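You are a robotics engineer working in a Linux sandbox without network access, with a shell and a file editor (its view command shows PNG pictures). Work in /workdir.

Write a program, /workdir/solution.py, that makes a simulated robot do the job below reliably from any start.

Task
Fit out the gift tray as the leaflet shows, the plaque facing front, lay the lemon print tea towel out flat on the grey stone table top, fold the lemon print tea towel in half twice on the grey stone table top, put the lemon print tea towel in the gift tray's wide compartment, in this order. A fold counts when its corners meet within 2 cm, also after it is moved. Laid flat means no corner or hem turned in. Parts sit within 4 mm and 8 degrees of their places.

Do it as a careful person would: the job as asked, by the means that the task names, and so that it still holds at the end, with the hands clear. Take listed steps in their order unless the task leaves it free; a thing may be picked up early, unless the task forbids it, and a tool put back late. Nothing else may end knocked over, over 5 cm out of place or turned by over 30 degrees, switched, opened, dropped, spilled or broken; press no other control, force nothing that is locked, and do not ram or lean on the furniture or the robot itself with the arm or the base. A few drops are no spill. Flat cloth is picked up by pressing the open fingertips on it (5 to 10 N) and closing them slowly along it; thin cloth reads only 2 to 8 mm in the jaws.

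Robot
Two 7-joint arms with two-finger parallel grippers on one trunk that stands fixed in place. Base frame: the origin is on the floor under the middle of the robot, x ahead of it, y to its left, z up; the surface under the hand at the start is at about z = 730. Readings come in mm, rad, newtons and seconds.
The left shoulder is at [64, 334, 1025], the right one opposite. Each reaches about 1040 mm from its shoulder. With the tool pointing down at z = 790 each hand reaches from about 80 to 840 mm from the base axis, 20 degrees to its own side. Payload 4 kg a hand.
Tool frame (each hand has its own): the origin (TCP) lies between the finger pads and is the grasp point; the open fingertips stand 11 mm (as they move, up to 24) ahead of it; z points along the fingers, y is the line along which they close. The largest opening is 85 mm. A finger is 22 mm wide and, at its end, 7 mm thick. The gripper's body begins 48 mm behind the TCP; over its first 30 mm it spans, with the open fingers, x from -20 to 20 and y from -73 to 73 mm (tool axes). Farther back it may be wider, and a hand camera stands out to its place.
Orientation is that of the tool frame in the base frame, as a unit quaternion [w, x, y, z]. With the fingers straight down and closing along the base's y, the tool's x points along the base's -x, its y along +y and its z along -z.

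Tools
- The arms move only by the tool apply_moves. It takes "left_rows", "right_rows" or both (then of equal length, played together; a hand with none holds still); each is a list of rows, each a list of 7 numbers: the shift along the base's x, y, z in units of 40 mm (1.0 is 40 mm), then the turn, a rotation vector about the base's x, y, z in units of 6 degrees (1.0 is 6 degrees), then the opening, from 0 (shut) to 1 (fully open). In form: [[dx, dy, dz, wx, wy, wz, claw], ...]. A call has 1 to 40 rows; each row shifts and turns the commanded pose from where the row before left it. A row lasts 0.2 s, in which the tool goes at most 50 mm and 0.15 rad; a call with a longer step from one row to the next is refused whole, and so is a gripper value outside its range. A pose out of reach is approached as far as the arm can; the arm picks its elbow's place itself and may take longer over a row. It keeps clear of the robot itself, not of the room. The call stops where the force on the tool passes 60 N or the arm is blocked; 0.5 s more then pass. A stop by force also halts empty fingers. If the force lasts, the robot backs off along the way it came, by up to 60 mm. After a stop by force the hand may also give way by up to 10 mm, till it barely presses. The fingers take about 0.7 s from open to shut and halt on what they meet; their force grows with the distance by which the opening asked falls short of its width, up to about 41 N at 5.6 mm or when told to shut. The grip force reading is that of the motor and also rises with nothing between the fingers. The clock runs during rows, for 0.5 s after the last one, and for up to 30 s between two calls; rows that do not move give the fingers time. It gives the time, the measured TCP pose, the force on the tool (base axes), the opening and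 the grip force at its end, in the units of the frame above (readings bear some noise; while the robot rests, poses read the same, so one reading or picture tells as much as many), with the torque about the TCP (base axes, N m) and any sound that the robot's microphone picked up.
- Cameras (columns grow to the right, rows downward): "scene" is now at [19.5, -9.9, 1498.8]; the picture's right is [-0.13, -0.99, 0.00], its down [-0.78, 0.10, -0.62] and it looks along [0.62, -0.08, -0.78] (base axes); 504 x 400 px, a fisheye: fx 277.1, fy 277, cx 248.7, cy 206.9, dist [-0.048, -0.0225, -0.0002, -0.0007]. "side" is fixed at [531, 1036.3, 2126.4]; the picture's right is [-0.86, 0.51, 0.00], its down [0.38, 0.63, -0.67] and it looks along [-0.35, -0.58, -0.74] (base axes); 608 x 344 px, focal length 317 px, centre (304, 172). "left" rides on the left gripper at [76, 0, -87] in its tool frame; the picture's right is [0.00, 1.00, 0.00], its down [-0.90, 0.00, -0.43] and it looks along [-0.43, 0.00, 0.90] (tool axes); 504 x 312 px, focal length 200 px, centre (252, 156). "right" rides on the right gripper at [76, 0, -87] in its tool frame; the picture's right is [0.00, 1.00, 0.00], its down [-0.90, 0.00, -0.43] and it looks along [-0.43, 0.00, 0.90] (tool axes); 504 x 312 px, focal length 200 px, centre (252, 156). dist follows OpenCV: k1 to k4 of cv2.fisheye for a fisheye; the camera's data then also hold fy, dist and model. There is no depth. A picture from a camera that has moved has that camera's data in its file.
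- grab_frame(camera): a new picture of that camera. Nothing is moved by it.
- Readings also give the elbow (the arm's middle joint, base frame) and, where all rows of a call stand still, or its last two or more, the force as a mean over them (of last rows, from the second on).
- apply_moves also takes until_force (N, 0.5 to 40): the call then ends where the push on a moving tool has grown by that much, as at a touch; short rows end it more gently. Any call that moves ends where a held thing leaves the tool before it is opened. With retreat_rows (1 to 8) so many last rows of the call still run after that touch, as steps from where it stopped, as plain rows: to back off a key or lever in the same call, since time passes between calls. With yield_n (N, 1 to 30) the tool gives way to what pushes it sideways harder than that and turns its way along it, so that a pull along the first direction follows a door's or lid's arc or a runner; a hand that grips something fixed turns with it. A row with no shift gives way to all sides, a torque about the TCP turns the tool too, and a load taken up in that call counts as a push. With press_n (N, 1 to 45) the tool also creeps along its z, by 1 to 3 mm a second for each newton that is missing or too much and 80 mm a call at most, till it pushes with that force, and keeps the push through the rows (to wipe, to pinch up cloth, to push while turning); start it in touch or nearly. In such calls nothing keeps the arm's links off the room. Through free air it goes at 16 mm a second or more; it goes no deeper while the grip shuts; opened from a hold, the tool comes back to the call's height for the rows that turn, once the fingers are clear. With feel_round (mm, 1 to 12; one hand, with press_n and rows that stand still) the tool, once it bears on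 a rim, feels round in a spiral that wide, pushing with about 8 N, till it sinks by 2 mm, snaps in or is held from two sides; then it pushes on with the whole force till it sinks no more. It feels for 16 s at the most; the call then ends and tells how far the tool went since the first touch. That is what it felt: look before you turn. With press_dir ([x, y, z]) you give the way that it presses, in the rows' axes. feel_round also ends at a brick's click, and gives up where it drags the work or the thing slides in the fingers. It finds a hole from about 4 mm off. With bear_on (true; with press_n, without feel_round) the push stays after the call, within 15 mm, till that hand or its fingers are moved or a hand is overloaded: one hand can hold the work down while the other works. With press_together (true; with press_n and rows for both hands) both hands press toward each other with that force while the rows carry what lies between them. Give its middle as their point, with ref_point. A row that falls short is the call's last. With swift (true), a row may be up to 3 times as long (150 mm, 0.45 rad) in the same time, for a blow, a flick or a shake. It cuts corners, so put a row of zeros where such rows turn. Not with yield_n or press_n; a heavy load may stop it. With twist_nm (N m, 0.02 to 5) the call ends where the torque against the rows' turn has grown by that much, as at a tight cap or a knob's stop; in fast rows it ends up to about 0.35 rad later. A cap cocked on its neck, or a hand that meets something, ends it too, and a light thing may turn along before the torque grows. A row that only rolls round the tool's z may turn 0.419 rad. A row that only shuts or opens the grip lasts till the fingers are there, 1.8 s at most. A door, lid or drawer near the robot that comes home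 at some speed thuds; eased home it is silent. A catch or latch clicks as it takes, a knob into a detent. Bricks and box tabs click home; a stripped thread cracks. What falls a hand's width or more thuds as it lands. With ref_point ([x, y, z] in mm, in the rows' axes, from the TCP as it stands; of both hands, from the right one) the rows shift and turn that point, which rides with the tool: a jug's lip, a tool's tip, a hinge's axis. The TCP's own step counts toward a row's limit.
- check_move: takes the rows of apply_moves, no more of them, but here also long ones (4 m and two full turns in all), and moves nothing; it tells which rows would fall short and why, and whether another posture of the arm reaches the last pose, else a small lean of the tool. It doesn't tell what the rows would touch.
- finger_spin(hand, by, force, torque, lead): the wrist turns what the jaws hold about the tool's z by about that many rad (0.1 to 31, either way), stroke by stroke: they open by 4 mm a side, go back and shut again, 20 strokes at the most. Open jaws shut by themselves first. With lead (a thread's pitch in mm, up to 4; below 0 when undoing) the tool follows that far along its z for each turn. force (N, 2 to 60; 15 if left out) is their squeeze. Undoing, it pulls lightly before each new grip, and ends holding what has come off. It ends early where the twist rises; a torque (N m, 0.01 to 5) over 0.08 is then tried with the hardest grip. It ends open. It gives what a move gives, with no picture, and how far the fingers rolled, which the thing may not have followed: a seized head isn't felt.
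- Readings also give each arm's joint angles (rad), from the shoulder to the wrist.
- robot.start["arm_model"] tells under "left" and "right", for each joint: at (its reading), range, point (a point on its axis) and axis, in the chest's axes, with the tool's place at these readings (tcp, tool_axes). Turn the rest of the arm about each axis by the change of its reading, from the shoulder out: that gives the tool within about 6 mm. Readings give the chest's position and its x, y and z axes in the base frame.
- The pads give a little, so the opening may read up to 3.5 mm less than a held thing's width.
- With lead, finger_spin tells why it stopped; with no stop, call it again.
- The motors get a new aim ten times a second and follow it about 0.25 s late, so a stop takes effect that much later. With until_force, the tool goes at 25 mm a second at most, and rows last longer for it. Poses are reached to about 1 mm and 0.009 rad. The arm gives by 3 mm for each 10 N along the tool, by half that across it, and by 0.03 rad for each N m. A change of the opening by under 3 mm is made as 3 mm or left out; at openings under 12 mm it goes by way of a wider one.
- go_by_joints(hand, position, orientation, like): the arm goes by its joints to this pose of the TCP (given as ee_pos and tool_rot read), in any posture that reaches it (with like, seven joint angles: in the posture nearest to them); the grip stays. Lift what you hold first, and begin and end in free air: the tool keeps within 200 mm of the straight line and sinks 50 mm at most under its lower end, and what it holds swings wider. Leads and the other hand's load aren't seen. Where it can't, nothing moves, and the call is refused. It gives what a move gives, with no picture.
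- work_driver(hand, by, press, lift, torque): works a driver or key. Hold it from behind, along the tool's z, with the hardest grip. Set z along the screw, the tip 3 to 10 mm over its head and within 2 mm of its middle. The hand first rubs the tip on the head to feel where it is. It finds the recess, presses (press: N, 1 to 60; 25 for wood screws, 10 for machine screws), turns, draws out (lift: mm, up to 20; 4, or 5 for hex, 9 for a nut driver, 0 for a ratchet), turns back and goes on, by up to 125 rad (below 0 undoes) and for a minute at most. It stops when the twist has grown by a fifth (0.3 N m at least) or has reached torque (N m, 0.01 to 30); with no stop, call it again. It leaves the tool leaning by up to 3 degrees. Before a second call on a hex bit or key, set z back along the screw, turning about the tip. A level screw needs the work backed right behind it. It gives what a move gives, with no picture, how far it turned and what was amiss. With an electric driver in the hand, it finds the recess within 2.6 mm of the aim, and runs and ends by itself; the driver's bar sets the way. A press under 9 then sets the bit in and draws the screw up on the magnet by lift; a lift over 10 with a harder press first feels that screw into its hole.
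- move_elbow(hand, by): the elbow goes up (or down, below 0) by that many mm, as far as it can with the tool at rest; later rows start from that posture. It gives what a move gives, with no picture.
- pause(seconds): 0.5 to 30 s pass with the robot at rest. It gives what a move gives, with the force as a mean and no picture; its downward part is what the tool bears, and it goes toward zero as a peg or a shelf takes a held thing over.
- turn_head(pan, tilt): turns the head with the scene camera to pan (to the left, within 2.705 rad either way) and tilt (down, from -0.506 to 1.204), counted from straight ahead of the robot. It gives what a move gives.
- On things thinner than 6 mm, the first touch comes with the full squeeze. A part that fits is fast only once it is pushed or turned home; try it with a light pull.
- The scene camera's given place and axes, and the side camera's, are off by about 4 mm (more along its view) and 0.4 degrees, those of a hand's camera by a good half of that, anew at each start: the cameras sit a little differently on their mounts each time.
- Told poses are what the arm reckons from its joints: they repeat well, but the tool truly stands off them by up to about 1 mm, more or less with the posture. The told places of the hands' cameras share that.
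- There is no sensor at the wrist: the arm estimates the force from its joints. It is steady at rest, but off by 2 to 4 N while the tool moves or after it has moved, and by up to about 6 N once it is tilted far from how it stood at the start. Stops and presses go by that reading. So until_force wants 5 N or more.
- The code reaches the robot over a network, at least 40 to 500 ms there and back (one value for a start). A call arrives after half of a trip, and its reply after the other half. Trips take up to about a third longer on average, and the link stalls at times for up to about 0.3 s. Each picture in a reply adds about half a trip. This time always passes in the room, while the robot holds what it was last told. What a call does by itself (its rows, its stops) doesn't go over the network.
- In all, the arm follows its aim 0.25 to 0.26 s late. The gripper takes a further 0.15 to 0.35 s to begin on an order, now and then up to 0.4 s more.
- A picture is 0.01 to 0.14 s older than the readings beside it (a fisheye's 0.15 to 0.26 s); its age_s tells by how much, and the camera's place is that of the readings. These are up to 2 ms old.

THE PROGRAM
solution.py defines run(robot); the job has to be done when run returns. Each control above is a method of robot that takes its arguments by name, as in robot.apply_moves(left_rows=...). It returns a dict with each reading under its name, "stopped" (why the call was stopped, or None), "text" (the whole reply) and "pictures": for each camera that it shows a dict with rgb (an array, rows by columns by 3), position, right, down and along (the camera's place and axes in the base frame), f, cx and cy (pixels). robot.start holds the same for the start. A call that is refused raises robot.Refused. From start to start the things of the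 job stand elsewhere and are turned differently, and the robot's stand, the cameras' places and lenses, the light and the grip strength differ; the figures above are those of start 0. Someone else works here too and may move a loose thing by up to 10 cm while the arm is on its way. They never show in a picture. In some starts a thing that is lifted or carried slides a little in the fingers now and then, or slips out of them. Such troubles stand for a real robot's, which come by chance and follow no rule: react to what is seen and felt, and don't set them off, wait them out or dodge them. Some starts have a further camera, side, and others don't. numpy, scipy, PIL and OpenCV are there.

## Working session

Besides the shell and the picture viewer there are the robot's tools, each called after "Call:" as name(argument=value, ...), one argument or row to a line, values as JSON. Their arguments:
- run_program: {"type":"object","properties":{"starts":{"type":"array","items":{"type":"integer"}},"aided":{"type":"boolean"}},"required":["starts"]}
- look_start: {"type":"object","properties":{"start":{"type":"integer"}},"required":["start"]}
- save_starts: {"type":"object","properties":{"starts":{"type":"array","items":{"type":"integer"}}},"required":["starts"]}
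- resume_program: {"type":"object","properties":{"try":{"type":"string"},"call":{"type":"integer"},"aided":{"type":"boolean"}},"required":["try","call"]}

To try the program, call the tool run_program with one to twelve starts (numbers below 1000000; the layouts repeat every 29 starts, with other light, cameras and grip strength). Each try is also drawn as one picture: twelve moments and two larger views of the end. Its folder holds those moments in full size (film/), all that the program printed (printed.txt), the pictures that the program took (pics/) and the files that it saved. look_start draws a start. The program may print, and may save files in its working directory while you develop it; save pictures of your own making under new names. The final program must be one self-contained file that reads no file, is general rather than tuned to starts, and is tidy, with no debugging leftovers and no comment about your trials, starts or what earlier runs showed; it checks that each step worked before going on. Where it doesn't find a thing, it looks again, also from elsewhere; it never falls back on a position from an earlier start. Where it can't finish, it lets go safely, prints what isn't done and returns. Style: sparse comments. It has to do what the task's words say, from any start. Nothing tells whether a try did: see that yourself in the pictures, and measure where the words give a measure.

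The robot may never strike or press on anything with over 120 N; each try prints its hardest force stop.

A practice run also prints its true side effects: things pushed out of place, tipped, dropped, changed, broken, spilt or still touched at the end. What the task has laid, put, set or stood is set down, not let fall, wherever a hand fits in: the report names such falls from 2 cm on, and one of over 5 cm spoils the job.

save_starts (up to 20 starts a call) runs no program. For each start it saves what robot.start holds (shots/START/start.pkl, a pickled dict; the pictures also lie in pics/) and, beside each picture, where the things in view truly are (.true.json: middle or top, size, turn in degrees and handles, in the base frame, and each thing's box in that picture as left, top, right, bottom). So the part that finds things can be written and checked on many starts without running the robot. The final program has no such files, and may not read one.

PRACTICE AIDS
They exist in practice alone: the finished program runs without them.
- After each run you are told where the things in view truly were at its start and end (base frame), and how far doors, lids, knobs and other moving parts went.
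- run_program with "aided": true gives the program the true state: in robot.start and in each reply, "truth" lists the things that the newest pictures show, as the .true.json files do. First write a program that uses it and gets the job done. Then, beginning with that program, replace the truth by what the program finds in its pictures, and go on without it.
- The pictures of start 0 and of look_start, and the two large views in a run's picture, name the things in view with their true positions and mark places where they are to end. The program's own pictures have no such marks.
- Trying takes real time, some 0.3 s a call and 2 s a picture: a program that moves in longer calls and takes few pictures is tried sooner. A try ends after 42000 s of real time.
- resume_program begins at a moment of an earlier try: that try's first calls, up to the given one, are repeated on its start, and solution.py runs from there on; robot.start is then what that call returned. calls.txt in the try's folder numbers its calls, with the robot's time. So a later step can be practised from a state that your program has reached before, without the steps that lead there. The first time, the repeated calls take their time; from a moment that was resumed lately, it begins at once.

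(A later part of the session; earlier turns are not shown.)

```bash
cd /workdir && cat src/h_parts.py
```

```text
FITS = "right"
SLIDE, SPIN, FREE = (0, 1), (0, 1, 5), (0, 1, 2, 3, 4, 5)


def ranked(scored):
    return sorted(scored, key=lambda pair: -pair[1])


def lathe(*profile):
    """Pieces (corner points, coloured) of a turned body, from rows of (height, radius, coloured above)."""
    circles = [(np.array([at(r * direction(a), z) for a in range(0, 360, 15)]), shown) for z, r, shown in profile]
    return [(np.vstack([a, b]), shown) for (a, shown), (b, _) in zip(circles, circles[1:])]


def painted(canvas, pic, corner, place, pieces):
    """Draws convex pieces, the nearest last, on a cut-out of a picture that is three times enlarged."""
    canvas, eye = canvas.copy(), place.into(pic["position"])[2]
    uv = (project(pic, place.out([points for points, _ in pieces])) - corner) * 3 + 1
    for k in np.argsort([-abs(points[:, 2].mean() - eye) for points, _ in pieces]):
        cv2.fillConvexPoly(canvas, cv2.convexHull(np.round(16 * uv[k].clip(-3000, 3000)).astype(np.int32)), pieces[k][1], shift=4)
    return canvas


def plaque_print():
    """Spots on the plaque's face and their colours: a lemon, leaves and a word within a dark border."""
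    y, z = grid_of(np.arange(-29, 29.5), np.arange(-16, 29.5)).T
    colours = np.tile([1.0, 0.95, 0.85], (len(y), 1))
    green, yellow = (0.2, 0.45, 0.15), (1.0, 0.85, 0.15)
    for a, b, wide, high, colour in ((-11.5, 7.5, 4, 7, green), (-9.5, 24, 6, 4, green), (9.5, 17, 5, 6, green),
                                     (3.3, 9.5, 7.5, 11.5, yellow), (0, -10, 19, 3, (0.7, 0.68, 0.68))):
        colours[np.hypot((y - a) / wide, (z - b) / high) < 1] = colour
    colours[np.maximum(abs(y), z) == 28] = (0.2, 0.2, 0.4)
    colours = ndimage.gaussian_filter(colours.reshape(59, -1, 3), (0.8, 1.3, 0)).reshape(-1, 3)
    return np.c_[0 * y + 2, y, z], colours - colours.mean(0)


class Part:
    """A thing that goes into the tray. Its frame is at its middle, with z up and a plate's face toward x."""

    enough = 0.77
    patches = [(False, (0, 0, 24)), (False, (0, 0, 10)), (True, (0, 0, 0)), (True, (0, 0, -11))]

    def __init__(self, name, colour, half, pieces, grip, seat, seat_yaw=0, lying=90, sunk=(8, INSERT_TOP)):
        self.name, self.colour, self.half, self.pieces = name, colour, np.array(half, float), pieces
        self.grip, self.seat, self.seat_yaw, self.lying = grip * UP, at(seat, sunk[0] + half[2]), seat_yaw, lying
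        self.round, self.depth = half[0] == half[1], sunk[1] - sunk[0]
        self.corners = grid_of(*[(-1, 1)] * 3) * self.half

    def resting(self, ground, yaw, lying=False):
        return Place(ground + min(self.half[0], 19.3) * UP, yaw, self.lying) if lying else Place(ground + self.half[2] * UP, yaw)

    def solid(self, place):
        if self.round and place.tilt < 10:
            return post(place.origin, self.half[0], self.half[2])
        return box(place, -self.half, self.half)

    def across(self, side):
        return 2 * self.half[0 if side % 180 else 1]

    def likeness(self, pic):
        if self.colour not in pic:
            pic[self.colour] = likeness(pic["colour"], self.colour) * pic["free"]
        return pic[self.colour]

    def judge(self, pic, near, tray):
        """A score, up to 1, for how well the part at a place close to this one explains the picture."""
        uv = project(pic, near.out(self.corners + 10 * np.sign(self.corners)))
        size = pic["free"].shape[::-1]
        low, high = np.clip(uv.min(0), 0, size).astype(int), np.clip(uv.max(0), 0, size).astype(int)
        if (high - low).min() < 4:
            return lambda place: 0.0
        seen, free = (image[low[1]:high[1], low[0]:high[0]] for image in (self.likeness(pic), pic["free"]))
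        blank = np.zeros(3 * np.array(seen.shape), np.float32)
        if self.round:
            blank = painted(blank, pic, low, tray.inner(at(self.seat, INSERT_TOP)), RING) * seen.repeat(3, 0).repeat(3, 1)
        seen = cv2.GaussianBlur(seen - blank[1::3, 1::3], (0, 0), 0.9)

        def score(place):
            drawn = cv2.resize(painted(blank, pic, low, place, self.pieces) - blank, seen.shape[::-1], interpolation=cv2.INTER_AREA)
            drawn = cv2.GaussianBlur(drawn * free, (0, 0), 0.9)
            return (drawn * seen).sum() / np.sqrt(((drawn ** 2).sum() + 1) * ((seen ** 2).sum() + 1))
        return score


class Plaque(Part):
    enough = 0.64
    patches = [(lying, (2, 3.3, 9.5)) for lying in (False, True)]
    spots, colours = plaque_print()

    def judge(self, pic, near, tray):
        def score(place):
            eye = unit(place.into(pic["position"]))
            uv = project(pic, place.out(self.spots)).astype(np.float32)[None]
            free = cv2.remap(pic["free"], uv, None, cv2.INTER_NEAREST)[0] > 0
            if eye[0] < 0.2 or free.mean() < 0.6:
                return 0.0
            seen = cv2.remap(pic["colour"], uv, None, cv2.INTER_LINEAR)[0, free]
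            return float(unit((seen - seen.mean(0)).ravel()) @ unit(self.colours[free].ravel()))
        return score


RING = lathe((0, RING_RADIUS + 2, 1), (0, 14, 0), (0.1, 14, 0))
CUP = lathe((-26, 13, 1), (-14, 15, 1), (3, 18.5, 0), (19, 19.6, 1), (26, 20.3, 1)) + lathe((26, 17.3, 0), (26, 17.3, 0))
LEMON = lathe((-25, 15, 1), (-13, 16, 1), (-5, 18.7, 1), (3, 19.5, 1), (11, 17.7, 1), (18, 13, 1), (24, 5, 1))
SLAT = [(grid_of((-3, 3), (-133, 133), (-23, 23)), 1)]
DIVIDER = Part("divider", "brown", (3, 133, 23), SLAT, 11, GROOVES, sunk=(TRAY_FLOOR, TRAY_TOP))
PLAQUE = Plaque("plaque", "yellow", (2, 30, 30), [], 22, SLOT, -90, lying=-90)
CANDLE = Part("candle", "orange", (19.5, 19.5, 25), LEMON, 6, RINGS["orange"])
CUPS = [Part(colour + " cup", colour, (20.3, 20.3, 26), CUP, 14, RINGS[colour], lying=79) for colour in ("green", "yellow", "blue")]
PARTS = [DIVIDER, PLAQUE, CANDLE] + CUPS


class Finder(Surveyor):
    """Finds the parts, standing or lying."""

    def __init__(self, robot):
        super().__init__(robot)
        self.places = {}

    def note(self, part, place):
        self.places[part], self.solids[part.name] = place, [part.solid(place)]

    def seat(self, part):
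        return self.tray.inner(part.seat, part.seat_yaw)

    def rest(self, part, p, yaw=0.0, lying=False):
        """Where a part over p would rest."""
        seat = self.seat(part).origin
        if norm(at(p, seat[2]) - seat) < 9 and not lying:
            return Place(at(p, seat[2]), yaw)
        board, tray = (place.into(at(p, 0))[:2] for place in (self.board, self.tray))
        if all(abs(tray) < (142, 130)):
            top = INSERT_TOP if tray[0] > 58 else TRAY_FLOOR
        else:
            top = BOARD_TOP * all(abs(board) < BOARD_HALF + 7 * (not lying))
        return part.resting(at(p, self.floor() + top), yaw, lying)

    def fitted(self, pics, part, place, freedom=None):
        """The place near this one that explains the pictures best, and its score."""
        judges = [part.judge(pic, place, self.tray) for pic in pics]
        freedom = freedom or (SLIDE if part.round and place.tilt < 10 else SPIN)
        axes = (np.eye(6) * np.repeat([1, 57 / part.half.max()], 3))[list(freedom)]
        misfit = lambda x: -np.mean([judge(place.moved(x @ axes)) for judge in judges])
        start = min(grid_of(*[range(-6, 7, 3)] * 2) @ np.eye(2, len(axes)), key=misfit)
        simplex = start + 2.5 * np.eye(len(axes) + 1, len(axes))
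        best = minimize(misfit, start, method="Nelder-Mead", options=dict(initial_simplex=simplex, xatol=0.08, fatol=1, maxfev=60 * len(axes)))
        return place.moved(best.x @ axes), -best.fun

    def guesses(self, pic, part):
        """Places at which the part would give the patches of its colour."""
        on_table = box(self.table, (0, -TABLE_HALF, 0), (640, TABLE_HALF + 20, 99))(on_level(pic, pixels(pic), self.floor() + 25)) < 0
        mask = (part.likeness(pic) > 0.4) & on_table
        if part not in CUPS:
            mask = opened(mask, 1 + (part is CANDLE))
        for blob in blobs(near(mask, 2), 60):
            outline = cv2.convexHull(pixels(pic)[blob & mask].astype(np.float32))[:, 0]
            spot = on_level(pic, outline.mean(0), self.floor() + 25)
            for lying, patch in part.patches:
                spots = on_level(pic, outline, self.rest(part, spot, 0, lying).out(patch)[2])
                middle, sides, yaw = cv2.minAreaRect(spots[:, :2].astype(np.float32))
                yaws = [yaw + 90 * (sides[0] > sides[1])] if part is DIVIDER else range(0, 360, 360 if part.round and not lying else 20)
                if max(sides) > 0.45 * part.half.max():
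                    places = [self.rest(part, middle, yaw, lying) for yaw in yaws]
                    yield [place.moved(np.r_[at(-place.R @ patch, 0), 0, 0, 0]) for place in places]

    def sightings(self, pic, part):
        """Places at which the part may rest, with their scores, the likeliest first. The towel's lemons resemble a lying yellow cup."""
        found = []
        for places in self.guesses(pic, part):
            judge = part.judge(pic, places[0], self.tray)
            found.append(ranked((place, judge(place)) for place in places)[0])
        found = [self.fitted([pic], part, place) for place, _ in ranked(found)[:10]]
        return ranked((place, score - 0.15 * (part is CUPS[1] and place.tilt > 45)) for place, score in found)

    def take_stock(self, pic, parts):
        for part in parts:
            for place, score in self.sightings(pic, part)[:1] if part.round else ():
                if score > part.enough:
                    self.note(part, place)

    def peer(self, part, place, eye):
        """From two slanting close looks, the place of a part that may lean or lie on something, and its score."""
        facing = part is PLAQUE and place.tilt < 45
        middle = place.yaw + 180 if facing else self.arm[FITS].azimuth(place.origin)
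        swings = np.array([70, 50, 90, 30, 110, 10, -20]) / (1 + facing)
        pics = [self.look(FITS, place.origin, 210, middle + side * swings, 52 if facing else 30) for side in (-1, 1)]
        turned = [place.R]
        if part is not PLAQUE:
            turned += [Place(UP, place.yaw + yaw, tilt).R for tilt in range(0, 181, 20) for yaw in range(0, 360, 30 if part.round else 360)]
        found, ray = [], (eye - place.origin) / (eye - place.origin)[2]
        for rise in range(-16, 49, 8):
            places = [Place(place.origin + rise * ray, 0, R=R) for R in turned]
            judges = [part.judge(pic, places[0], self.tray) for pic in pics]
            found += ranked((each, sum(judge(each) for judge in judges)) for each in places)[:2]
        place, score = ranked(self.fitted(pics, part, each, FREE) for each, _ in ranked(found)[:5])[0]
        yaws = [place.yaw, place.yaw + 180, heading(place.R[:, 2]), heading(-place.R[:, 2])]
        rests = [self.rest(part, place.origin, yaw, place.tilt > 45) for yaw in yaws]
        return ranked([(place, score - 0.03)] + [self.fitted(pics, part, each) for each in rests])[0]

    def suspects(self, part, last):
        """Where the part may be, each with the place it was seen from: near its last place first, then all over the table."""
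        if part is PLAQUE:
            yield self.places[part], self.places[part].origin + UP
        u, v, _ = np.clip(self.table.into(last), [170, -380, 0], [380, 420, 0])
        for spot in ((v, u), (330, 200), (60, 200), (-200, 200), (-400, 200), (480, 250), (150, 420), (-150, 420)):
            with suppress(Trouble):
                pic = self.overview(*spot, 80 * ramp(spot[0], -400, 0))
                yield from [(place, pic["position"]) for place, score in self.sightings(pic, part)[:3] if score > 0.68 * part.enough]

    def locate(self, part, last):
        tried = []
        for place, eye in self.suspects(part, last):
            if all(norm(place.origin - spot) > 20 for spot in tried):
                tried.append(place.origin)
                with suppress(Trouble):
                    place, score = self.peer(part, place, eye)
                    if score > part.enough:
                        return self.note(part, place)
        raise Lost(f"the {part.name} is not to be seen")

    def confirmed(self, pic, part, place, within=9.0):
        """The place of a part as a close picture shows it, None if it isn't about there."""
        found, score = self.fitted([pic], part, place)
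        return found if score > 0.77 * part.enough and norm(found.origin - place.origin) < within else None

    def centred(self, pic, place):
        """The standing divider, shifted along its length till it lies between the ends of its top edge."""
        ends = np.array([[0, 1, 0], [0, -1, 0]])
        offsets, clear = falls(pic, -pic["colour"][..., 1], place.out((ends + UP) * DIVIDER.half), ends @ place.R.T, 9)
        return place.inner(offsets @ ends / 2) if clear.all() else place
```

```bash
cd /workdir && cat src/i_fitter.py src/s_slide.py
```

```text
PITCHES = np.arange(-80, 81, 10)
AHEAD, PLAY = 10.0, 9.0
CARRY_HEIGHT = 150.0


class Holds:
    """What each way for a hand to hold a part in one place costs, by pitch and by the side of the camera."""

    def __init__(self, mover, part, place, h=FITS):
        self.part, self.place, self.hand = part, place, h
        self.sides = np.arange(0, 360, 15 if part.round else 90)
        self.costs = np.full((len(PITCHES), len(self.sides)), np.inf)
        low = [name for name in mover.solids if name not in ("room", "leaflet")]
        for i, j in np.ndindex(self.costs.shape):
            p, R = self.pose(i, j)
            opening = part.across(self.sides[j]) + PLAY
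            if opening < JAW and R[2, 2] < -0.55 and mover.arm[h].strain(p, R) < 1:
                points, radii = mover.arm[h].balls(p, R, opening)
                if (points[:, 2] - radii).min() > mover.floor() + 1:
                    self.costs[i, j] = mover.cost(h, p, R, opening, (part.name,), (0, 80), 5) + (PITCHES[i] / 70) ** 2
            if np.isfinite(self.costs[i, j]):
                self.costs[i, j] += 3 * max(0, 1 - mover.clearance(h, p, R, opening, low) / 18) ** 2 + 8 * R[2, 1] ** 2

    def pose(self, i, j, place=None, held=AHEAD * UP):
        place = place or self.place
        R = place.R @ tool(self.sides[j], PITCHES[i])
        return place.out(self.part.grip) - R @ held, R


class Carry:
    """The best way to take a part from one place to another: a pitch, and a side at either end."""

    def __init__(self, source, target, extra=0.0):
        self.source, self.target, self.part, self.hand = source, target, source.part, source.hand
        costs = source.costs[:, :, None] + target.costs[:, None, :]
        if not self.part.round:
            period = 180 if self.part is DIVIDER else 360
            costs += np.where((source.sides[:, None] - target.sides) % period, np.inf, 4 * (source.sides % 180 == 0))
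        self.cost = costs.min() + extra
        self.pitch, self.first, self.last = np.unravel_index(costs.argmin(), costs.shape)
        self.across = self.part.across(source.sides[self.first])
        self.held = AHEAD * UP

    def start(self, place=None):
        return self.source.pose(self.pitch, self.first, place)

    def end(self, place=None):
        return self.target.pose(self.pitch, self.last, place, self.held)


class Fitter(Finder):
    """Brings the parts to their seats."""

    def settle(self, h, p, R):
        """Takes out what the arm falls short of a pose."""
        self.go(h, p, R)
        for _ in range(2):
            if not self.there(h, p, R, 0.7, 0.3):
                self.go(h, self.aim[h][0] + 0.9 * (p - self.pos(h)), R @ self.rot(h).T @ self.aim[h][1])

    def bench(self, part, h):
        """A free spot, in the tray or on the board, at which a part is set down to be taken anew."""
        others = [each.name for each in PARTS if each is not part]
        if h == FITS:
            spots = [self.tray.out([-44, y, TRAY_FLOOR]) for y in (0, -55, 55)]
        else:
            spots = [self.board.out([56, y, BOARD_TOP]) for y in (0, -45, 45)]
        return max(spots, key=lambda spot: min(self.room(spot + 20 * UP, others), 60))

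    def detours(self, source, seat):
        """Carries to the bench. A part that lies with its foot toward the arm may first have to be laid the other way round."""
        part, h = source.part, source.hand
        spot = self.bench(part, h)
        for yaw in [0] if part.round else self.tray.yaw + np.array([-37, 37]) if part is DIVIDER else range(0, 360, 20):
            place = part.resting(spot, yaw)
            if part is not PLAQUE or place.R[:, 0] @ direction(self.arm[FITS].azimuth(spot)) < 0.4:
                yield Carry(source, Holds(self, part, place, h), Carry(Holds(self, part, place), seat).cost + 2 + 2 * (h != FITS))
        if part.round and source.place.tilt > 30 and norm(source.place.origin - spot) > 45:
            yield Carry(source, Holds(self, part, part.resting(spot, self.arm[FITS].azimuth(spot) + 180, True), h), seat.costs.min() + 7)

    def plan(self, part):
        place, seat = self.places[part], Holds(self, part, self.seat(part))
        source = Holds(self, part, place)
        carries = [Carry(source, seat, 0 if place.tilt < 3 else np.inf)]
        if carries[0].cost > 2:
            carries += self.detours(source, seat)
            if part is not DIVIDER and self.table.into(place.origin)[1] > 100:
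                carries += self.detours(Holds(self, part, place, other(FITS)), seat)
        best = min(carries, key=lambda carry: carry.cost)
        if best.cost == np.inf:
            raise Trouble(f"the {part.name} cannot be reached")
        return best, best.target is seat

    def sighted(self, carry, opening):
        """Looks at the part from close by, just before it is taken."""
        h, part, place = carry.hand, carry.part, carry.source.place
        p, R = carry.start()
        if part is PLAQUE:
            pic = self.look(h, place.origin, 190, place.yaw + 180 + np.array([0, 20, -20, 40, -40]), 52)
        elif unit(place.origin - p - R @ (CAMERA_AT - 40 * UP))[2] > -0.35:
            pic = self.look(h, place.origin, 190)
        else:
            self.travel(h, p + R @ ([40, 0, -125] if part is DIVIDER else [0, 0, -40]), R, self.floor() + CARRY_HEIGHT, opening)
            pic = self.frame(h)
        place = self.confirmed(pic, part, place, 20 if part is DIVIDER else 9)
        if place is None:
            raise Trouble(f"the {part.name} is not where it was")
        return self.centred(pic, place) if part is DIVIDER else place

    def pick(self, carry):
        h, part, across = carry.hand, carry.part, carry.across
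        opening = across + max([PLAY] + [w for w in (14, 22) if self.clearance(h, *carry.start(), across + w, (part.name,)) > 3])
        place = self.sighted(carry, opening if part.round else JAW)
        p, R = carry.start(place)
        if not self.there(h, p - 40 * R[:, 2], R, 15, 20) or not part.round:
            self.travel(h, p - 50 * R[:, 2], R, self.floor() + CARRY_HEIGHT, opening)
        self.settle(h, p - 32 * R[:, 2], R)
        if self.touch(h, self.aim[h][0] + 32 * R[:, 2], 12):
            raise Trouble(f"the fingers meet something at the {part.name}")
        self.grip(h, max(across - 9, 0))
        if not max(across - 8, 0.8) < self.width(h) < across + 4:
            raise Trouble(f"the {part.name} is not in the fingers")
        p, R = self.pose(h)
        self.load[h] = (place.out(part.corners) - p) @ R
        carry.held = (place.out(part.grip) - p) @ R * [1, 0, 1]
        del self.solids[part.name]
        self.go(h, self.aim[h][0] + 24 * UP, step=12)

    def hover(self, h, p, R):
        width = self.width(h)
        self.travel(h, p, R, self.floor() + CARRY_HEIGHT)
        if self.width(h) < width - 2.5:
            raise Slipped("the part is no longer in the fingers")

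    def release(self, h):
        self.aim[h] = self.aim[h] if self.there(h, *self.aim[h], 3) else self.pose(h)
        self.load.pop(h, None)
        self.grip(h, min(self.width(h) + PLAY + 1, JAW))
        p, R = self.aim[h]
        self.move({h: [(p - 34 * R[:, 2], R), (p - 34 * R[:, 2] + 30 * UP, R)]}, step=18)

    def set_down(self, carry, place):
        p, R = carry.end(place)
        self.hover(carry.hand, p + 18 * UP, R)
        self.touch(carry.hand, p - 4 * UP, 6)
        self.release(carry.hand)
        self.note(carry.part, place)

    def insert(self, carry):
        """Lowers the part into its seat, a plate with a slight stir that lets both its ends in; tells whether it went down."""
        part = carry.part
        p, R = carry.end(self.seat(part))
        self.hover(FITS, p + (part.depth + 45) * UP, R)
        if not self.follow_tray(self.frame(FITS)):
            self.find_tray()
            p, R = carry.end(self.seat(part))
            self.hover(FITS, p + (part.depth + 45) * UP, R)
        p, R = carry.end(self.seat(part))
        self.settle(FITS, p + (part.depth + 7) * UP, R)
        (top, R), claw = self.aim[FITS], self.claw[FITS]
        stir = [] if part.round else [top + 1.6 * direction(50 * k) - (6 + k / 2) * UP for k in range(15)] + [top - 14 * UP]
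        self.move({FITS: [(q, R) for q in stir + [top - (part.depth + 11) * UP]]}, until_force=7)
        if self.pos(FITS)[2] > p[2] + 3:
            feel = {"feel_round": 3} if self.pos(FITS)[2] > p[2] + 7 else {}
            self.play({FITS: [(*self.aim[FITS], claw)] * 5}, press_n=14, press_dir=[0, 0, -1], **feel)
        return self.pos(FITS)[2] < p[2] + 4.5

    def is_near_seat(self, part, mm, degrees):
        place = self.places[part]
        return norm(place.origin - self.seat(part).origin) < mm and min(place.tilt, 180 - place.tilt * (part is DIVIDER)) < degrees

    def is_seated(self, part):
        yaws = self.tray.yaw + np.array([0, 20, -20, 180, 160, 200, 40, -40, 140, 220, 90, -90])
        pic = self.look(FITS, self.tray.out([80, -15 * (part is PLAQUE), INSERT_TOP]), 250, yaws, 36)
        if not self.follow_tray(pic):
            pic = self.find_tray()
        return self.confirmed(pic, part, self.seat(part), 12 if part is DIVIDER else 5) is not None

    def advance(self, part):
        """Takes a part to its seat, or to where it can be taken better; tells whether it is seated."""
        carry, final = self.plan(part)
        if carry.hand != FITS:
            self.park(FITS)
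        self.pick(carry)
        if not final:
            self.set_down(carry, carry.target.place)
        elif any(self.insert(carry) for attempt in range(2)) or part is not DIVIDER:
            self.release(FITS)
            self.note(part, self.seat(part))
            if not self.is_seated(part):
                raise Trouble(f"the {part.name} does not sit right")
            return True
        else:
            self.set_down(carry, part.resting(self.bench(part, FITS), self.tray.yaw + 37))
        return False

    def clear_hands(self):
        for h in HANDS:
            if h in self.load or self.pos(h)[2] < self.floor() + 90:
                self.release(h)
        if self.arm["left"].azimuth(self.pos("left")) < 50:
            self.park("left", 55)

    def fit(self, part):
        last = None if part in self.places else self.board.origin
        for attempt in range(10):
            try:
                if last is not None:
                    self.locate(part, last)
                    if self.is_near_seat(part, 6, 20) and (self.is_seated(part) or self.is_near_seat(part, 4, 8)):
                        return
                if self.advance(part):
                    return
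                last = None
            except Lost:
                raise
            except Trouble:
                held = [self.pos(h) for h in self.load]
                last = held[0] if held else self.places.get(part, self.board).origin
            self.clear_hands()
        raise Trouble(f"the {part.name} is not in its place")

    def fit_out(self):
        pic = self.survey()
        self.note(DIVIDER, self.board.inner([60, 0, BOARD_TOP + 23]))
        self.note(PLAQUE, self.board.inner([-27.6, 121.5, BOARD_TOP + 30], -90))
        for k, part in enumerate(PARTS):
            self.take_stock(self.find_board() if k else pic, PARTS[k:])
            self.fit(part)


TIP = 23.0
BOARD_HANDLES = [((60, -98, BOARD_TOP + 2), 90)]
TRAY_HANDLES = [((-146, 0, 16), 90), ((0, 134, 16), 0), ((0, -134, 16), 0)]


def straight(start, goal, point):
    yield [Place(start.origin + t * (goal.origin - start.origin), start.yaw + t * wrap(goal.yaw - start.yaw))
           for t in np.linspace(0, 1, 5)]


def trailing(start, goal, point):
    """Courses on which a thing held at a point follows like a trailer, so that it hardly twists the jaws."""
    axle = -at(point, 0) * (115 / norm(point[:2])) ** 2
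    need = goal.out(axle) - start.out(axle)
    for delay in (0, 0.5, 1):
        yaws = start.yaw + wrap(goal.yaw - start.yaw) * np.clip(np.linspace(0, 2, 13) - delay, 0, 1)
        ways = np.array([direction(yaw + heading(point)) for yaw in (yaws[1:] + yaws[:-1]) / 2])
        lengths = ways @ np.linalg.solve(ways.T @ ways + 0.5 * np.eye(3), need)
        rest = need - lengths @ ways
        steps = lengths[:, None] * ways + unit(rest) * min(norm(rest), 15 + abs(lengths).sum() / 5) / len(ways)
        yield [Place(p, yaw).inner(-axle) for p, yaw in zip(np.cumsum([start.out(axle), *steps], 0), yaws)]


def amiss(a, b):
    """How far two places differ; below 1 they count as the same."""
    return np.hypot(norm(a.origin - b.origin) / 28, wrap(a.yaw - b.yaw) / 13)


class Slider(Fitter):
    """Slides the empty board out of the way and the tray within reach of both hands, and both back again."""

    def course_cost(self, name, stops, goal):
        """Small for a short course to the goal that keeps the tray off the leaflet, the wall and what lies to its left."""
        cost = 6 * amiss(stops[-1], goal) / amiss(stops[0], goal) + sum(norm(a.origin - b.origin) for a, b in zip(stops, stops[1:])) / 200
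        if name == "tray":
            corners = np.array([stop.out(grid_of((-150, 0, 150), (-138, 0, 138), (3,))) for stop in stops + [goal]])
            gaps, reach = self.room(corners, ("room", "leaflet")).min(1), self.table.into(corners)[..., 1].max(1)
            cost += max(min(gaps[0], gaps[-1], 15) - gaps.min(), reach.max() - max(reach[0], reach[-1]) - 25, 0) / 2
        return cost

    def slide(self, name, start, goal, handles, courses):
        """Slides a thing by a handle to the goal, or half of the way where that is easier; gives its new place."""
        options, others = [], set(self.solids) - {"room", "leaflet"}
        for (point, yaw), share in product(handles, (1, 2)):
            for stops in (course[:len(course) // share + 1] for course in courses(start, goal, point)):
                base = self.course_cost(name, stops, goal)
                for side, pitch, h in product((0, 180), range(-40, 41, 10), HANDS):
                    R = tool(yaw + side, pitch)
                    way = [(stop.out(point + 11 * abs(R[2, 0]) * UP - TIP * R[:, 2]), stop.R @ R) for stop in stops]
                    cost = base + (pitch / 30) ** 2
                    if all(cost < option[0] for option in options):
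                        cost += self.cost(h, *way[0], 50, (name,), (0, 80)) + self.cost(h, *way[-1], 50, others, (0, 80))
                        options.append((cost + max(self.cost(h, *pose, 10, others) for pose in way), h, way, stops[-1]))
        cost, h, way, end = min(options, key=lambda option: option[0])
        if cost == np.inf:
            raise Trouble(f"the {name} cannot be reached")
        self.park(other(h), 30)
        self.travel(h, way[0][0] + 32 * UP, way[0][1], self.floor() + 130, 56)
        if not self.touch(h, way[0][0], 10):
            self.grip(h, 0)
        held = 3 < self.width(h) < 40
        if held:
            self.move({h: way[1:]}, step=18, swing=3)
        self.release(h)
        self.park(h, 30)
        return end if held else start

    def shift_board(self, goal):
        for attempt in range(6):
            self.set_board(self.board_in(self.gaze(self.board.origin)) or self.board)
            if amiss(self.board, goal) < 1:
                return
            self.set_board(self.slide("board", self.board, goal, BOARD_HANDLES, straight))
        raise Trouble("the board does not slide to its place")

    def shift_tray(self, goal):
        for attempt in range(6):
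            self.find_tray()
            for part in PARTS:
                self.note(part, self.seat(part))
            if amiss(self.tray, goal) < 1 + attempt / 8:
                return
            self.set_tray(self.slide("tray", self.tray, goal, TRAY_HANDLES, trailing))
        raise Trouble("the tray does not slide to its place")
```

```bash
cd /workdir && cat src/t_cloth.py src/v_fold.py; cat x7.py build.py ed.py exp_head.py
```

```text
LONG, SHORT = 450.0, 320.0
STITCH, INSET, FLAP = 3.0, 17.0, 53.0


def left_of(d):
    return np.cross(UP, d)


def unburnt(pic):
    """The picture with what is too bright for the camera counted as very bright."""
    colour = pic["colour"].copy()
    burnt = pic["rgb"][..., :2].min(-1) >= 249
    colour[burnt] *= np.maximum(1.35 / colour[burnt, :1], 1)
    return dict(pic, colour=colour)


def cloth_mask(colour, usable, step):
    """The towel and its stripe. Where glare takes the cream away, cloth is what is lighter than the table nearby."""
    light, yellow, red = tints(colour, 0.7)
    cream = opened((yellow > 0.13) & (red < 0.045) & (light > 0.3) & usable, 1)
    lemon = opened((yellow > 0.45) & (red < 0.03 + 0.08 * yellow) & usable, 1)
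    bare = (usable & ~near(cream | (yellow < -0.16), 35 / step) & (light > 0.6)).astype(np.float32)
    ground = cv2.GaussianBlur(colour[..., 0] * bare, (0, 0), 25 / step) + 1e-4
    ground /= cv2.GaussianBlur(bare, (0, 0), 25 / step) + 1e-4
    bright = (colour[..., 0] > 1.13 * np.maximum(ground, 1)) & usable
    around = cv2.morphologyEx(colour[..., 0], cv2.MORPH_CLOSE, disc(9 / step))
    stripe = (yellow < 0.03) & (colour[..., 0] < 0.72 * around) & closed(cream | bright, 9 / step)
    stripe |= (yellow < -0.2) & usable & near(cream | bright, 7 / step)
    glare = bright & (near(stripe, 11 / step) | near(lemon, 24 / step))
    parts = [b for b in blobs(closed(cream | stripe | lemon | glare, 2)) if (b & lemon).sum() > 300 / step ** 2]
    if not parts:
        raise Trouble("the towel is not in view")
    mask = opened(ndimage.binary_fill_holes(parts[0]), 2)
    return mask, stripe & mask


def outline_of(sheet, mask):
    """Evenly spaced points round a mask, with the mask to their left."""
    rim = max(cv2.findContours(mask.astype(np.uint8), cv2.RETR_EXTERNAL, cv2.CHAIN_APPROX_NONE)[0], key=len)
    line = sheet.point(ndimage.gaussian_filter1d(rim[:, 0, ::-1].astype(float), 1.5, axis=0, mode="wrap"))
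    if np.cross(line, np.roll(line, -1, 0))[:, 2].sum() < 0:
        line = line[::-1]
    line = np.vstack([line, line[:1]])
    arc = np.r_[0, np.cumsum(np.linalg.norm(np.diff(line, axis=0), axis=1))]
    return np.stack([np.interp(np.arange(0, arc[-1], STITCH), arc, line[:, i]) for i in range(3)], 1)


class Nook:
    """A point of the outline with the ways onward and back from it; true for a corner of the towel itself."""

    def __init__(self, index, tip, onward, back, true):
        self.index, self.tip, self.onward, self.back, self.true = index, tip, onward, back, true
        self.inward = unit(onward + back + 0.2 * left_of(onward - back))


class Line:
    """Two points to hang the towel from, left and right as seen toward its nearer end, with the flap between them and that end."""

    def __init__(self, left, right, flap, cost):
        self.ends, self.flap, self.cost = (left, right), flap, cost
        wide = norm(left - right) > SHORT + 10
        self.width, self.length = (LONG, SHORT) if wide else (SHORT, LONG)


class Cloth:
    """The towel as it shows from above: its outline, where that is a hem with its blue stripe, and its corners."""

    def __init__(self, sheet, colour, seen, allowed):
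        self.sheet, self.colour, self.seen = sheet, colour, seen
        self.mask, self.stripe = cloth_mask(colour, seen & allowed, sheet.step)
        self.area = self.mask.sum() * sheet.step ** 2
        self.middle = sheet.points[self.mask].mean(0)
        self.depth = cv2.distanceTransform(self.mask.astype(np.uint8), cv2.DIST_L2, 5) * sheet.step
        self.outline = outline_of(sheet, self.mask)
        way = unit(self.shifted(4) - self.shifted(-4))
        inside = self.outline + np.arange(5, 22, 1.5)[:, None, None] * left_of(way)
        striped = sheet.sample(self.stripe, inside).max(0) > 0.4
        self.hemmed = ndimage.uniform_filter1d(striped.astype(float), 11, mode="wrap") > 0.55
        a, b = unit(self.outline - self.shifted(-13)), unit(self.shifted(13) - self.outline)
        self.bend = np.degrees(np.arctan2(np.cross(a, b)[:, 2], (a * b).sum(1)))
        peaks = (self.bend > 52) & (self.bend == ndimage.maximum_filter1d(self.bend, 41, mode="wrap"))
        self.tips = [self.nook_at(k) for k in np.flatnonzero(peaks)]
        self.corners = [nook for nook in self.tips if nook.true]

    def shifted(self, count):
        return np.roll(self.outline, -count, 0)

    def nook_at(self, k):
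        n, runs = len(self.outline), (np.arange(3, 24), -np.arange(3, 24))
        ways = [unit(self.outline[(k + run[15:]) % n].mean(0) - self.outline[(k + run[:5]) % n].mean(0)) for run in runs]
        true = min(self.hemmed[(k + run) % n].mean() for run in runs) > 0.7
        return Nook(k, self.outline[k], *ways, bool(true))

    def hem_lines(self):
        """For each end of the towel, the line nearest to it that joins two straight hems, if there is one."""
        spots = np.flatnonzero(ndimage.minimum_filter1d(self.hemmed, 19, mode="wrap") & (abs(self.bend) < 16))
        if not len(spots):
            return
        points, ways = self.outline[spots], unit(self.shifted(10) - self.shifted(-10))[spots]
        along, across = (np.einsum("knx,kx->kn", self.outline - points[:, None], axis) for axis in (ways, left_of(ways)))
        ahead, behind = ((sense * along * (across < 45)).max(1) for sense in (1, -1))
        chords, forward = points - points[:, None], unit(ways[:, None] - ways)
        skew = abs((unit(chords) * forward).sum(-1))
        fits = (ways @ ways.T < -0.85) & ((chords * left_of(forward)).sum(-1) > 220) & (skew < 0.2)
        fits &= (np.minimum(ahead[:, None], behind) >= FLAP) & (np.maximum(ahead[:, None], behind) < 0.36 * (ahead + behind))
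        while fits.any():
            i, j = np.unravel_index(np.where(fits, ahead[:, None] + behind + 100 * skew, np.inf).argmin(), fits.shape)
            end = np.roll(self.hemmed, -spots[i])[:(spots[j] - spots[i]) % len(self.outline)]
            sharp = sum(norm(corner.tip - points[k]) < 80 and self.blunt(corner) < 10 for corner in self.corners for k in (i, j))
            flap = max(ahead[i], behind[j])
            yield Line(*(points[k] + INSET * left_of(ways[k]) for k in (j, i)), flap, flap / 20 - 2 * sharp - 3 * end.mean())
            fits &= forward @ forward[i, j] < 0.7

    def tip_lines(self, opening):
        """Lines between two outermost points; good ones are long, have little cloth ahead and hems behind them."""
        n, run = len(self.outline), np.arange(5, 40)
        for j, i in {tuple(int(np.argmax(self.outline @ direction(yaw + off))) for off in (50, -50)) for yaw in range(0, 360, 15)}:
            left, right = self.outline[[j, i]]
            forward = left_of(unit(right - left))
            worth = min(norm(left - right), SHORT) - max(norm(left - right) - LONG, 0) * 3 - 2 * ((self.outline - left) @ forward).max()
            worth += 90 * (self.hemmed[(j + run) % n].mean() + self.hemmed[i - run].mean())
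            worth += 60 * sum(norm(corner.tip - tip) < 25 for corner in self.corners for tip in (left, right))
            yield Line(*(self.room_for(tip, forward, opening) for tip in (left, right)), 0, 20 - worth / 40)

    def room_for(self, tip, way, opening):
        """The point nearest to a tip at which both open fingertips stand on the cloth."""
        grid = np.stack(np.meshgrid(np.arange(-90, 91, 2.0), np.arange(-90, 91, 2.0), [0.0]), -1).reshape(-1, 3)
        feet = np.array([s * (opening / 2 + 6) * way + t * 9 * left_of(way) for s in (-1, 1) for t in (-1, 1)])
        depth = self.sheet.sample(self.depth, tip + grid[:, None] + feet).min(1)
        return tip + grid[np.argmin(np.linalg.norm(grid, axis=1) + 1000 * (depth < 2))]

    def box(self):
        """The least rectangle round the outline: its frame, with y the axis nearer to the base's y, and its size."""
        middle, size, angle = cv2.minAreaRect(self.outline[:, :2].astype(np.float32))
        quarters = int(round(angle / 90))
        return Place(at(middle, self.middle[2]), angle - 90 * quarters), np.roll(size, quarters)

    def quad(self):
        """The four outermost points: near right, far right, far left, near left."""
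        flat = self.box()[0].into(self.outline)
        return self.outline[np.argmax(flat[:, :2] @ np.array([[-1, 1, 1, -1], [-1, -1, 1, 1]]), 0)]

    def rim(self, point, inward):
        """Where the line through a point close to the outline crosses it."""
        line = self.outline - point
        close = (abs(line @ left_of(inward)) < 9) & (abs(line @ inward) < 60)
        return point + inward * (np.median(line[close] @ inward) if close.any() else 0)

    def across(self, a, b, inset):
        """On the line through two points close to the outline, the two that lie this far within it."""
        return np.array([self.rim(p, unit(q - p)) + inset * unit(q - p) for p, q in ((a, b), (b, a))])

    def blunt(self, corner):
        """How far a corner stays behind the point where its two hems would meet."""
        n = len(self.outline)
        a, b = (self.outline[(corner.index + run) % n].mean(0) for run in (np.arange(8, 24), -np.arange(8, 24)))
        normals = np.array([left_of(corner.onward), left_of(corner.back)])[:, :2]
        meet = np.linalg.lstsq(normals, [normals[0] @ a[:2], normals[1] @ b[:2]], rcond=None)[0]
        return float((corner.tip[:2] - meet) @ corner.inward[:2])

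    def lies_flat(self):
        if len(self.corners) != 4 or self.hemmed.mean() < 0.98 or self.area < 0.92 * LONG * SHORT:
            return False
        sides = sorted(norm(a.tip - b.tip) for a, b in zip(self.corners, self.corners[1:] + self.corners[:1]))
        return min(np.divide(sides, [SHORT, SHORT, LONG, LONG])) > 0.96 and max(map(self.blunt, self.corners)) < 10


TWO_LAYERS = 3.6
DRAW, PACK_HANG = 144.0, 140.0
RELEASE = 23.0


def rolled(start, end, roll):
    """A drape that ends with the fingers pointing back along the cloth, so that its layers do not slide over each other."""
    path = drape(start, end, PACK_HANG)[:4] + [(end - 32, RELEASE + 18, 0), (end, RELEASE, 0)]
    return [(ahead, height, share * roll) for (ahead, height, _), share in zip(path, (0, 0, 0.2, 0.65, 1, 1))]


class Folder(Spreader):
    """Folds the spread towel: lifted along its middle line, the halves hang evenly and are laid down together."""

    pack = None

    def lift_for(self, pairs, places, path):
        lift = self.best_lift(pairs, [(place, path) for place in places])[1]
        if lift is None:
            raise Trouble("the hands do not reach the towel together")
        return lift

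    def first_fold(self, cloth):
        a, b, c, d = cloth.quad()
        pair, start, hang = cloth.across((a + d) / 2, (b + c) / 2, INSET), -LONG / 4 - 80, (LONG - PINCH) / 2
        places = [self.front(215, shift - 60 * sense, 50, 370 - 60 * sense, 90 * sense) for shift in (0, 50, 100) for sense in (1, -1)]
        places = [place for place in places if self.has_room(place, -start, LONG / 2, SHORT)]
        lift = self.lift_for([pair, pair[::-1]], places, drape(start, hang - LONG / 4, hang))
        self.pinch_both(lift, (PINCH, 58, 66))
        self.carry(lift.rise(), 24)
        self.carry(lift.onward(), 24)
        self.let_go(HANDS, 26)
        self.pack = lift.place

    def drawn_pinch(self, poses, lead, way, opening):
        """Pinches both layers: at the fold first, then at the open hems while the cloth is drawn along, so that the table lets the lower one go."""
        rear, claws = other(lead), closing(opening)
        row = lambda h, shift, claw: (at(poses[h][0], self.aim[h][0][2]) + shift * way, poses[h][1], claw)
        self.approach(poses, opening, 8)
        self.touch(lead, poses[lead][0] - 14 * UP)
        self.play({lead: [row(lead, 0.02 * k, claw) for k, claw in enumerate(claws)]}, press_n=6, press_dir=DOWN)
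        for attempt in range(3):
            self.touch(rear, poses[rear][0] - 14 * UP)
            self.play({h: [row(h, DRAW * (k + 1) / len(claws), claw * (h == rear)) for k, claw in enumerate(claws)] for h in HANDS},
                      press_n=6, press_dir=DOWN)
            if self.width(rear) >= TWO_LAYERS:
                return
            self.move({h: [(poses[h][0] + shift * way + 3 * UP, None) for shift in (DRAW, 0)] for h in HANDS}, step=12)
            self.play({rear: [row(rear, 0, claw) for claw in claws[::-3]]}, press_n=4, press_dir=DOWN)
            self.go(rear, poses[rear][0] + 8 * UP, claw=opening / JAW)
        raise Trouble("the fingers do not get both layers")

    def second_fold(self, cloth, opening=57.0):
        a, b, c, d = cloth.quad()
        pair = cloth.across((c + d) / 2, (a + b) / 2, 21)
        way = unit(pair[0] - pair[1])
        way *= np.sign(way @ self.pack.R[:, 0])
        place = self.front(150, 30, 100, 440)
        lift = self.lift_for([pair + DRAW * way], [place], rolled(-160, 60, 45))
        poses = {h: self.pinch_cost(h, lift.tips[h] - DRAW * way, lift.yaws[h])[1] for h in HANDS[::-1]}
        self.drawn_pinch(poses, max(HANDS, key=lambda h: lift.tips[h] @ way), way, opening)
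        self.lay_pack(lift)

    def lay_pack(self, lift, roll=0.0):
        self.carry(lift.rise(roll=roll), 24)
        self.carry(lift.onward(), 24)
        upper = {h: R[:, 1] * np.sign(R[2, 1]) for h, (_, R) in self.aim.items()}
        self.play({h: [(p + t * 9 * upper[h], R, 26 / JAW) for t in (0, 0.01, 0.6, 1)] for h, (p, R) in self.aim.items()})
        self.move({h: [(p - 40 * R[:, 2] + z * UP, R) for z in (0, 50)] for h, (p, R) in self.aim.items()}, step=15)
        self.pack = lift.place

    def serving_place(self):
        """Where the tray stands to the right of the folded towel, its compartment toward it."""
        return self.table.inner([205, self.table.into(self.pack.origin)[1] - 345, 0], -112)

    def take_pack(self, lift, way, opening=44.0, height=7.5):
        pose = lambda h, gap, rise=0: (lift.tips[h] + gap / 2 * way + (height + tip_ahead(gap) - 1.5 + rise) * UP, tool(lift.yaws[h]))
        self.approach({h: pose(h, opening) for h in HANDS[::-1]}, opening, 35)
        self.move({h: [pose(h, opening)] for h in HANDS}, step=15)
        gaps = list(np.linspace(opening, 0, 10))
        self.play({h: [(*pose(h, max(a, 5)), b / JAW) for a, b in zip(gaps + [0], gaps[1:] + [0, 0])] for h in HANDS})
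        return 0

    def put_in_tray(self, cloth):
        a, b, c, d = cloth.quad()
        way, along = left_of(unit(b - c)), unit(c - b)
        pair = cloth.across(*(cloth.rim(end, -way) - 25 * way for end in (c - 22 * along, b + 22 * along)), 22)
        path = [(-115, PACK_HANG + 85, 0), (-110, PACK_HANG + 38, 0)] + rolled(-98, 57, 38)[1:]
        lift = self.lift_for([pair], [self.tray.inner([-46, 0, TRAY_FLOOR], 180)], path)
        self.lay_pack(lift, self.take_pack(lift, way))
def sides(c): q=c.quad(); return [round(norm(q[i]-q[(i+1)%4])) for i in range(4)]
def snaps(g,m=''):
    for h in HANDS: g.frame(h)
    P('  ',m,'c=%d'%len(LOG),gaps(g),g.width('left'),g.width('right'))
class Late(Exception): pass
class X(Dev):
    limit=3300
    def next_lay(s,c):
        if time.time()-T0>s.limit: raise Late
        return super().next_lay(c)
    def lay_pack(s,*a): snaps(s,'held'); super().lay_pack(*a)
    def play(s,tr,**k):
        r=super().play(tr,**k)
        if k.get('press_n')==6: P('   drawn',*['%s %s/%.0f'%(h,s.width(h),s.now[h+'_grasp_force']) for h in tr])
        return r
    def carry(s,ways,*a,**k):
        r=super().carry(ways,*a,**k)
        if s.pack and len(ways['left'])>3: snaps(s,'laid')
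        return r
@guarded
def run(robot):
    g=X(robot); v=int(abs(robot.start['left_ee_pos'][0])*10+abs(robot.start['right_ee_pos'][1])*10)
    try: g.fit_out()
    except Trouble as e: P('TRAY FAILED',e); g.clear_hands()
    P('DONE t',g.now['time'],'real %.0f'%(time.time()-T0)); P('TOWEL'); home=g.board; tray=g.tray
    g.shift_board(g.table.inner([625,g.table.into(home.origin)[1],0],-90)); t0=g.now['time']; g.towel=1
    try: g.spread()
    except (Late,Trouble): pass
    cloth=g.last; P('SPREAD',cloth.lies_flat(),round(g.now['time']-t0),sides(cloth))
    if cloth.area<0.85*LONG*SHORT: return
    g.first_fold(cloth); cloth=g.view_bed(g.pack.origin,380); P('FOLD1',cloth.box()[1].round(),sides(cloth),gaps(g))
    g.second_fold(cloth); cloth=g.view_bed(g.pack.origin,300); P('FOLD2',cloth.box()[1].round(),sides(cloth),gaps(g))
    g.shift_tray(g.serving_place()); cloth=g.view_bed(g.pack.origin,300)
    g.put_in_tray(cloth); g.wait('left'); g.look('right',g.tray.out([-46,0,0]),300); P('TRAY',gaps(g),L(g.tray.into(cor(g)),0))
    g.shift_tray(tray); g.shift_board(home); say(g,'HOME')
"""build.py EXP [RUN CALL]: solution.py from src + dev wrappers; embeds the state of RUN at CALL for a resume"""
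import sys,glob,pickle,base64
txt=''.join(open(f).read() for f in sorted(glob.glob('src/[a-y]_*.py')))
state=None
if len(sys.argv)>2:
    from t8 import *
    run,call=sys.argv[2],int(sys.argv[3]); s=int(run.split('start')[1].split('_')[0]); Lg=pickle.load(open(f'runs/{run}/log.pkl','rb'))[:call]
    state=next((e[2]['state'] for e in Lg[::-1] if 'state' in e[2]),None)
    if state is None:
        g=world(s%29); f=lambda p:(p.origin.tolist(),p.yaw); _,F=replay(run,Seer); o=[o for o in F if o[0]=='right'][-4]; prep(g,o)
        state=dict(table=f(g.table),tray=f(g.tray),board=f(g.board),leaflet=f(plc(LF[s%29])),mount=[0]*6,grey={'right':g.grey['right'].tolist()})
    st=start(s%29); state['start']={k:st[k] for k in ('arm_model','chest position','left_joint angles','right_joint angles')}; state['s']=s
txt+='\nSTATE=%r\n'%(state,)
open('solution.py','w').write(txt+''.join(open(f).read() for f in ('exp_head.py','exp_tray.py','exp_towel.py',sys.argv[1])))
def sub(f,a,b):
    f='/workdir/'+f; t=open(f).read(); assert t.count(a)==1,(f,a,t.count(a)); open(f,'w').write(t.replace(a,b))
def cut(f,a,z,b):
    """replace from a up to (not including) z"""
    f='/workdir/'+f; t=open(f).read(); assert t.count(a)==1,(f,a,t.count(a)); i=t.index(a); j=t.index(z,i+len(a)) if z else len(t); open(f,'w').write(t[:i]+b+t[j:])
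import time,pickle
LOG=[]; TRUTH={}
_call=Rig.call
OUT=open('out.txt','w')
def P(*a): print(*a,file=OUT,flush=True)
def call(self,name,**a):
    t=time.time(); r=_call(self,name,**a)
    for o in r.get('truth') or []: TRUTH[o['name']]=o
    LOG.append((name,a,{k:v for k,v in r.items() if k!='pictures'},time.time()-t))
    if name=='grab_frame': pickle.dump(LOG,open('log.pkl','wb'))
    odd=[l[:130] for l in r['text'].split('\n') if 'short' in l or ('stopped' in l and 'as was asked' not in l)]
    if odd and name!='check_move': P('  !',len(LOG),odd)
    return r
Rig.call=call
def thing(g,n):
    for o in g.robot.start.get('truth') or []: TRUTH.setdefault(o['name'],o)
    for t in TRUTH.values():
        if n in t['name']: return t
NAMES={'divider':'tray divider','plaque':'gift plaque','candle':'citrus candle','green cup':'green gift cup','yellow cup':'yellow gift cup','blue cup':'blue gift cup'}
def err(a,b): return np.r_[b.into(a.origin)[:2],wrap(a.yaw-b.yaw)].round(1).tolist() if a is not None else None
def plc(o): return Place(at(o['centre'],730),o['yaw'])
def true_place(g,part):
    o=thing(g,NAMES[part.name]); return Place(o['centre'],o['yaw']-(90 if part is PLAQUE else 0),o['tilt'] if o['tilt']>10 else 0)
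def L(v,n=1): return np.round(v,n).tolist()
T0=time.time()
def guarded(f):
    def run(robot):
        try: f(robot)
        except Exception:
            import traceback; P(traceback.format_exc()[-450:])
        pickle.dump(LOG,open('log.pkl','wb'))
    return run
```

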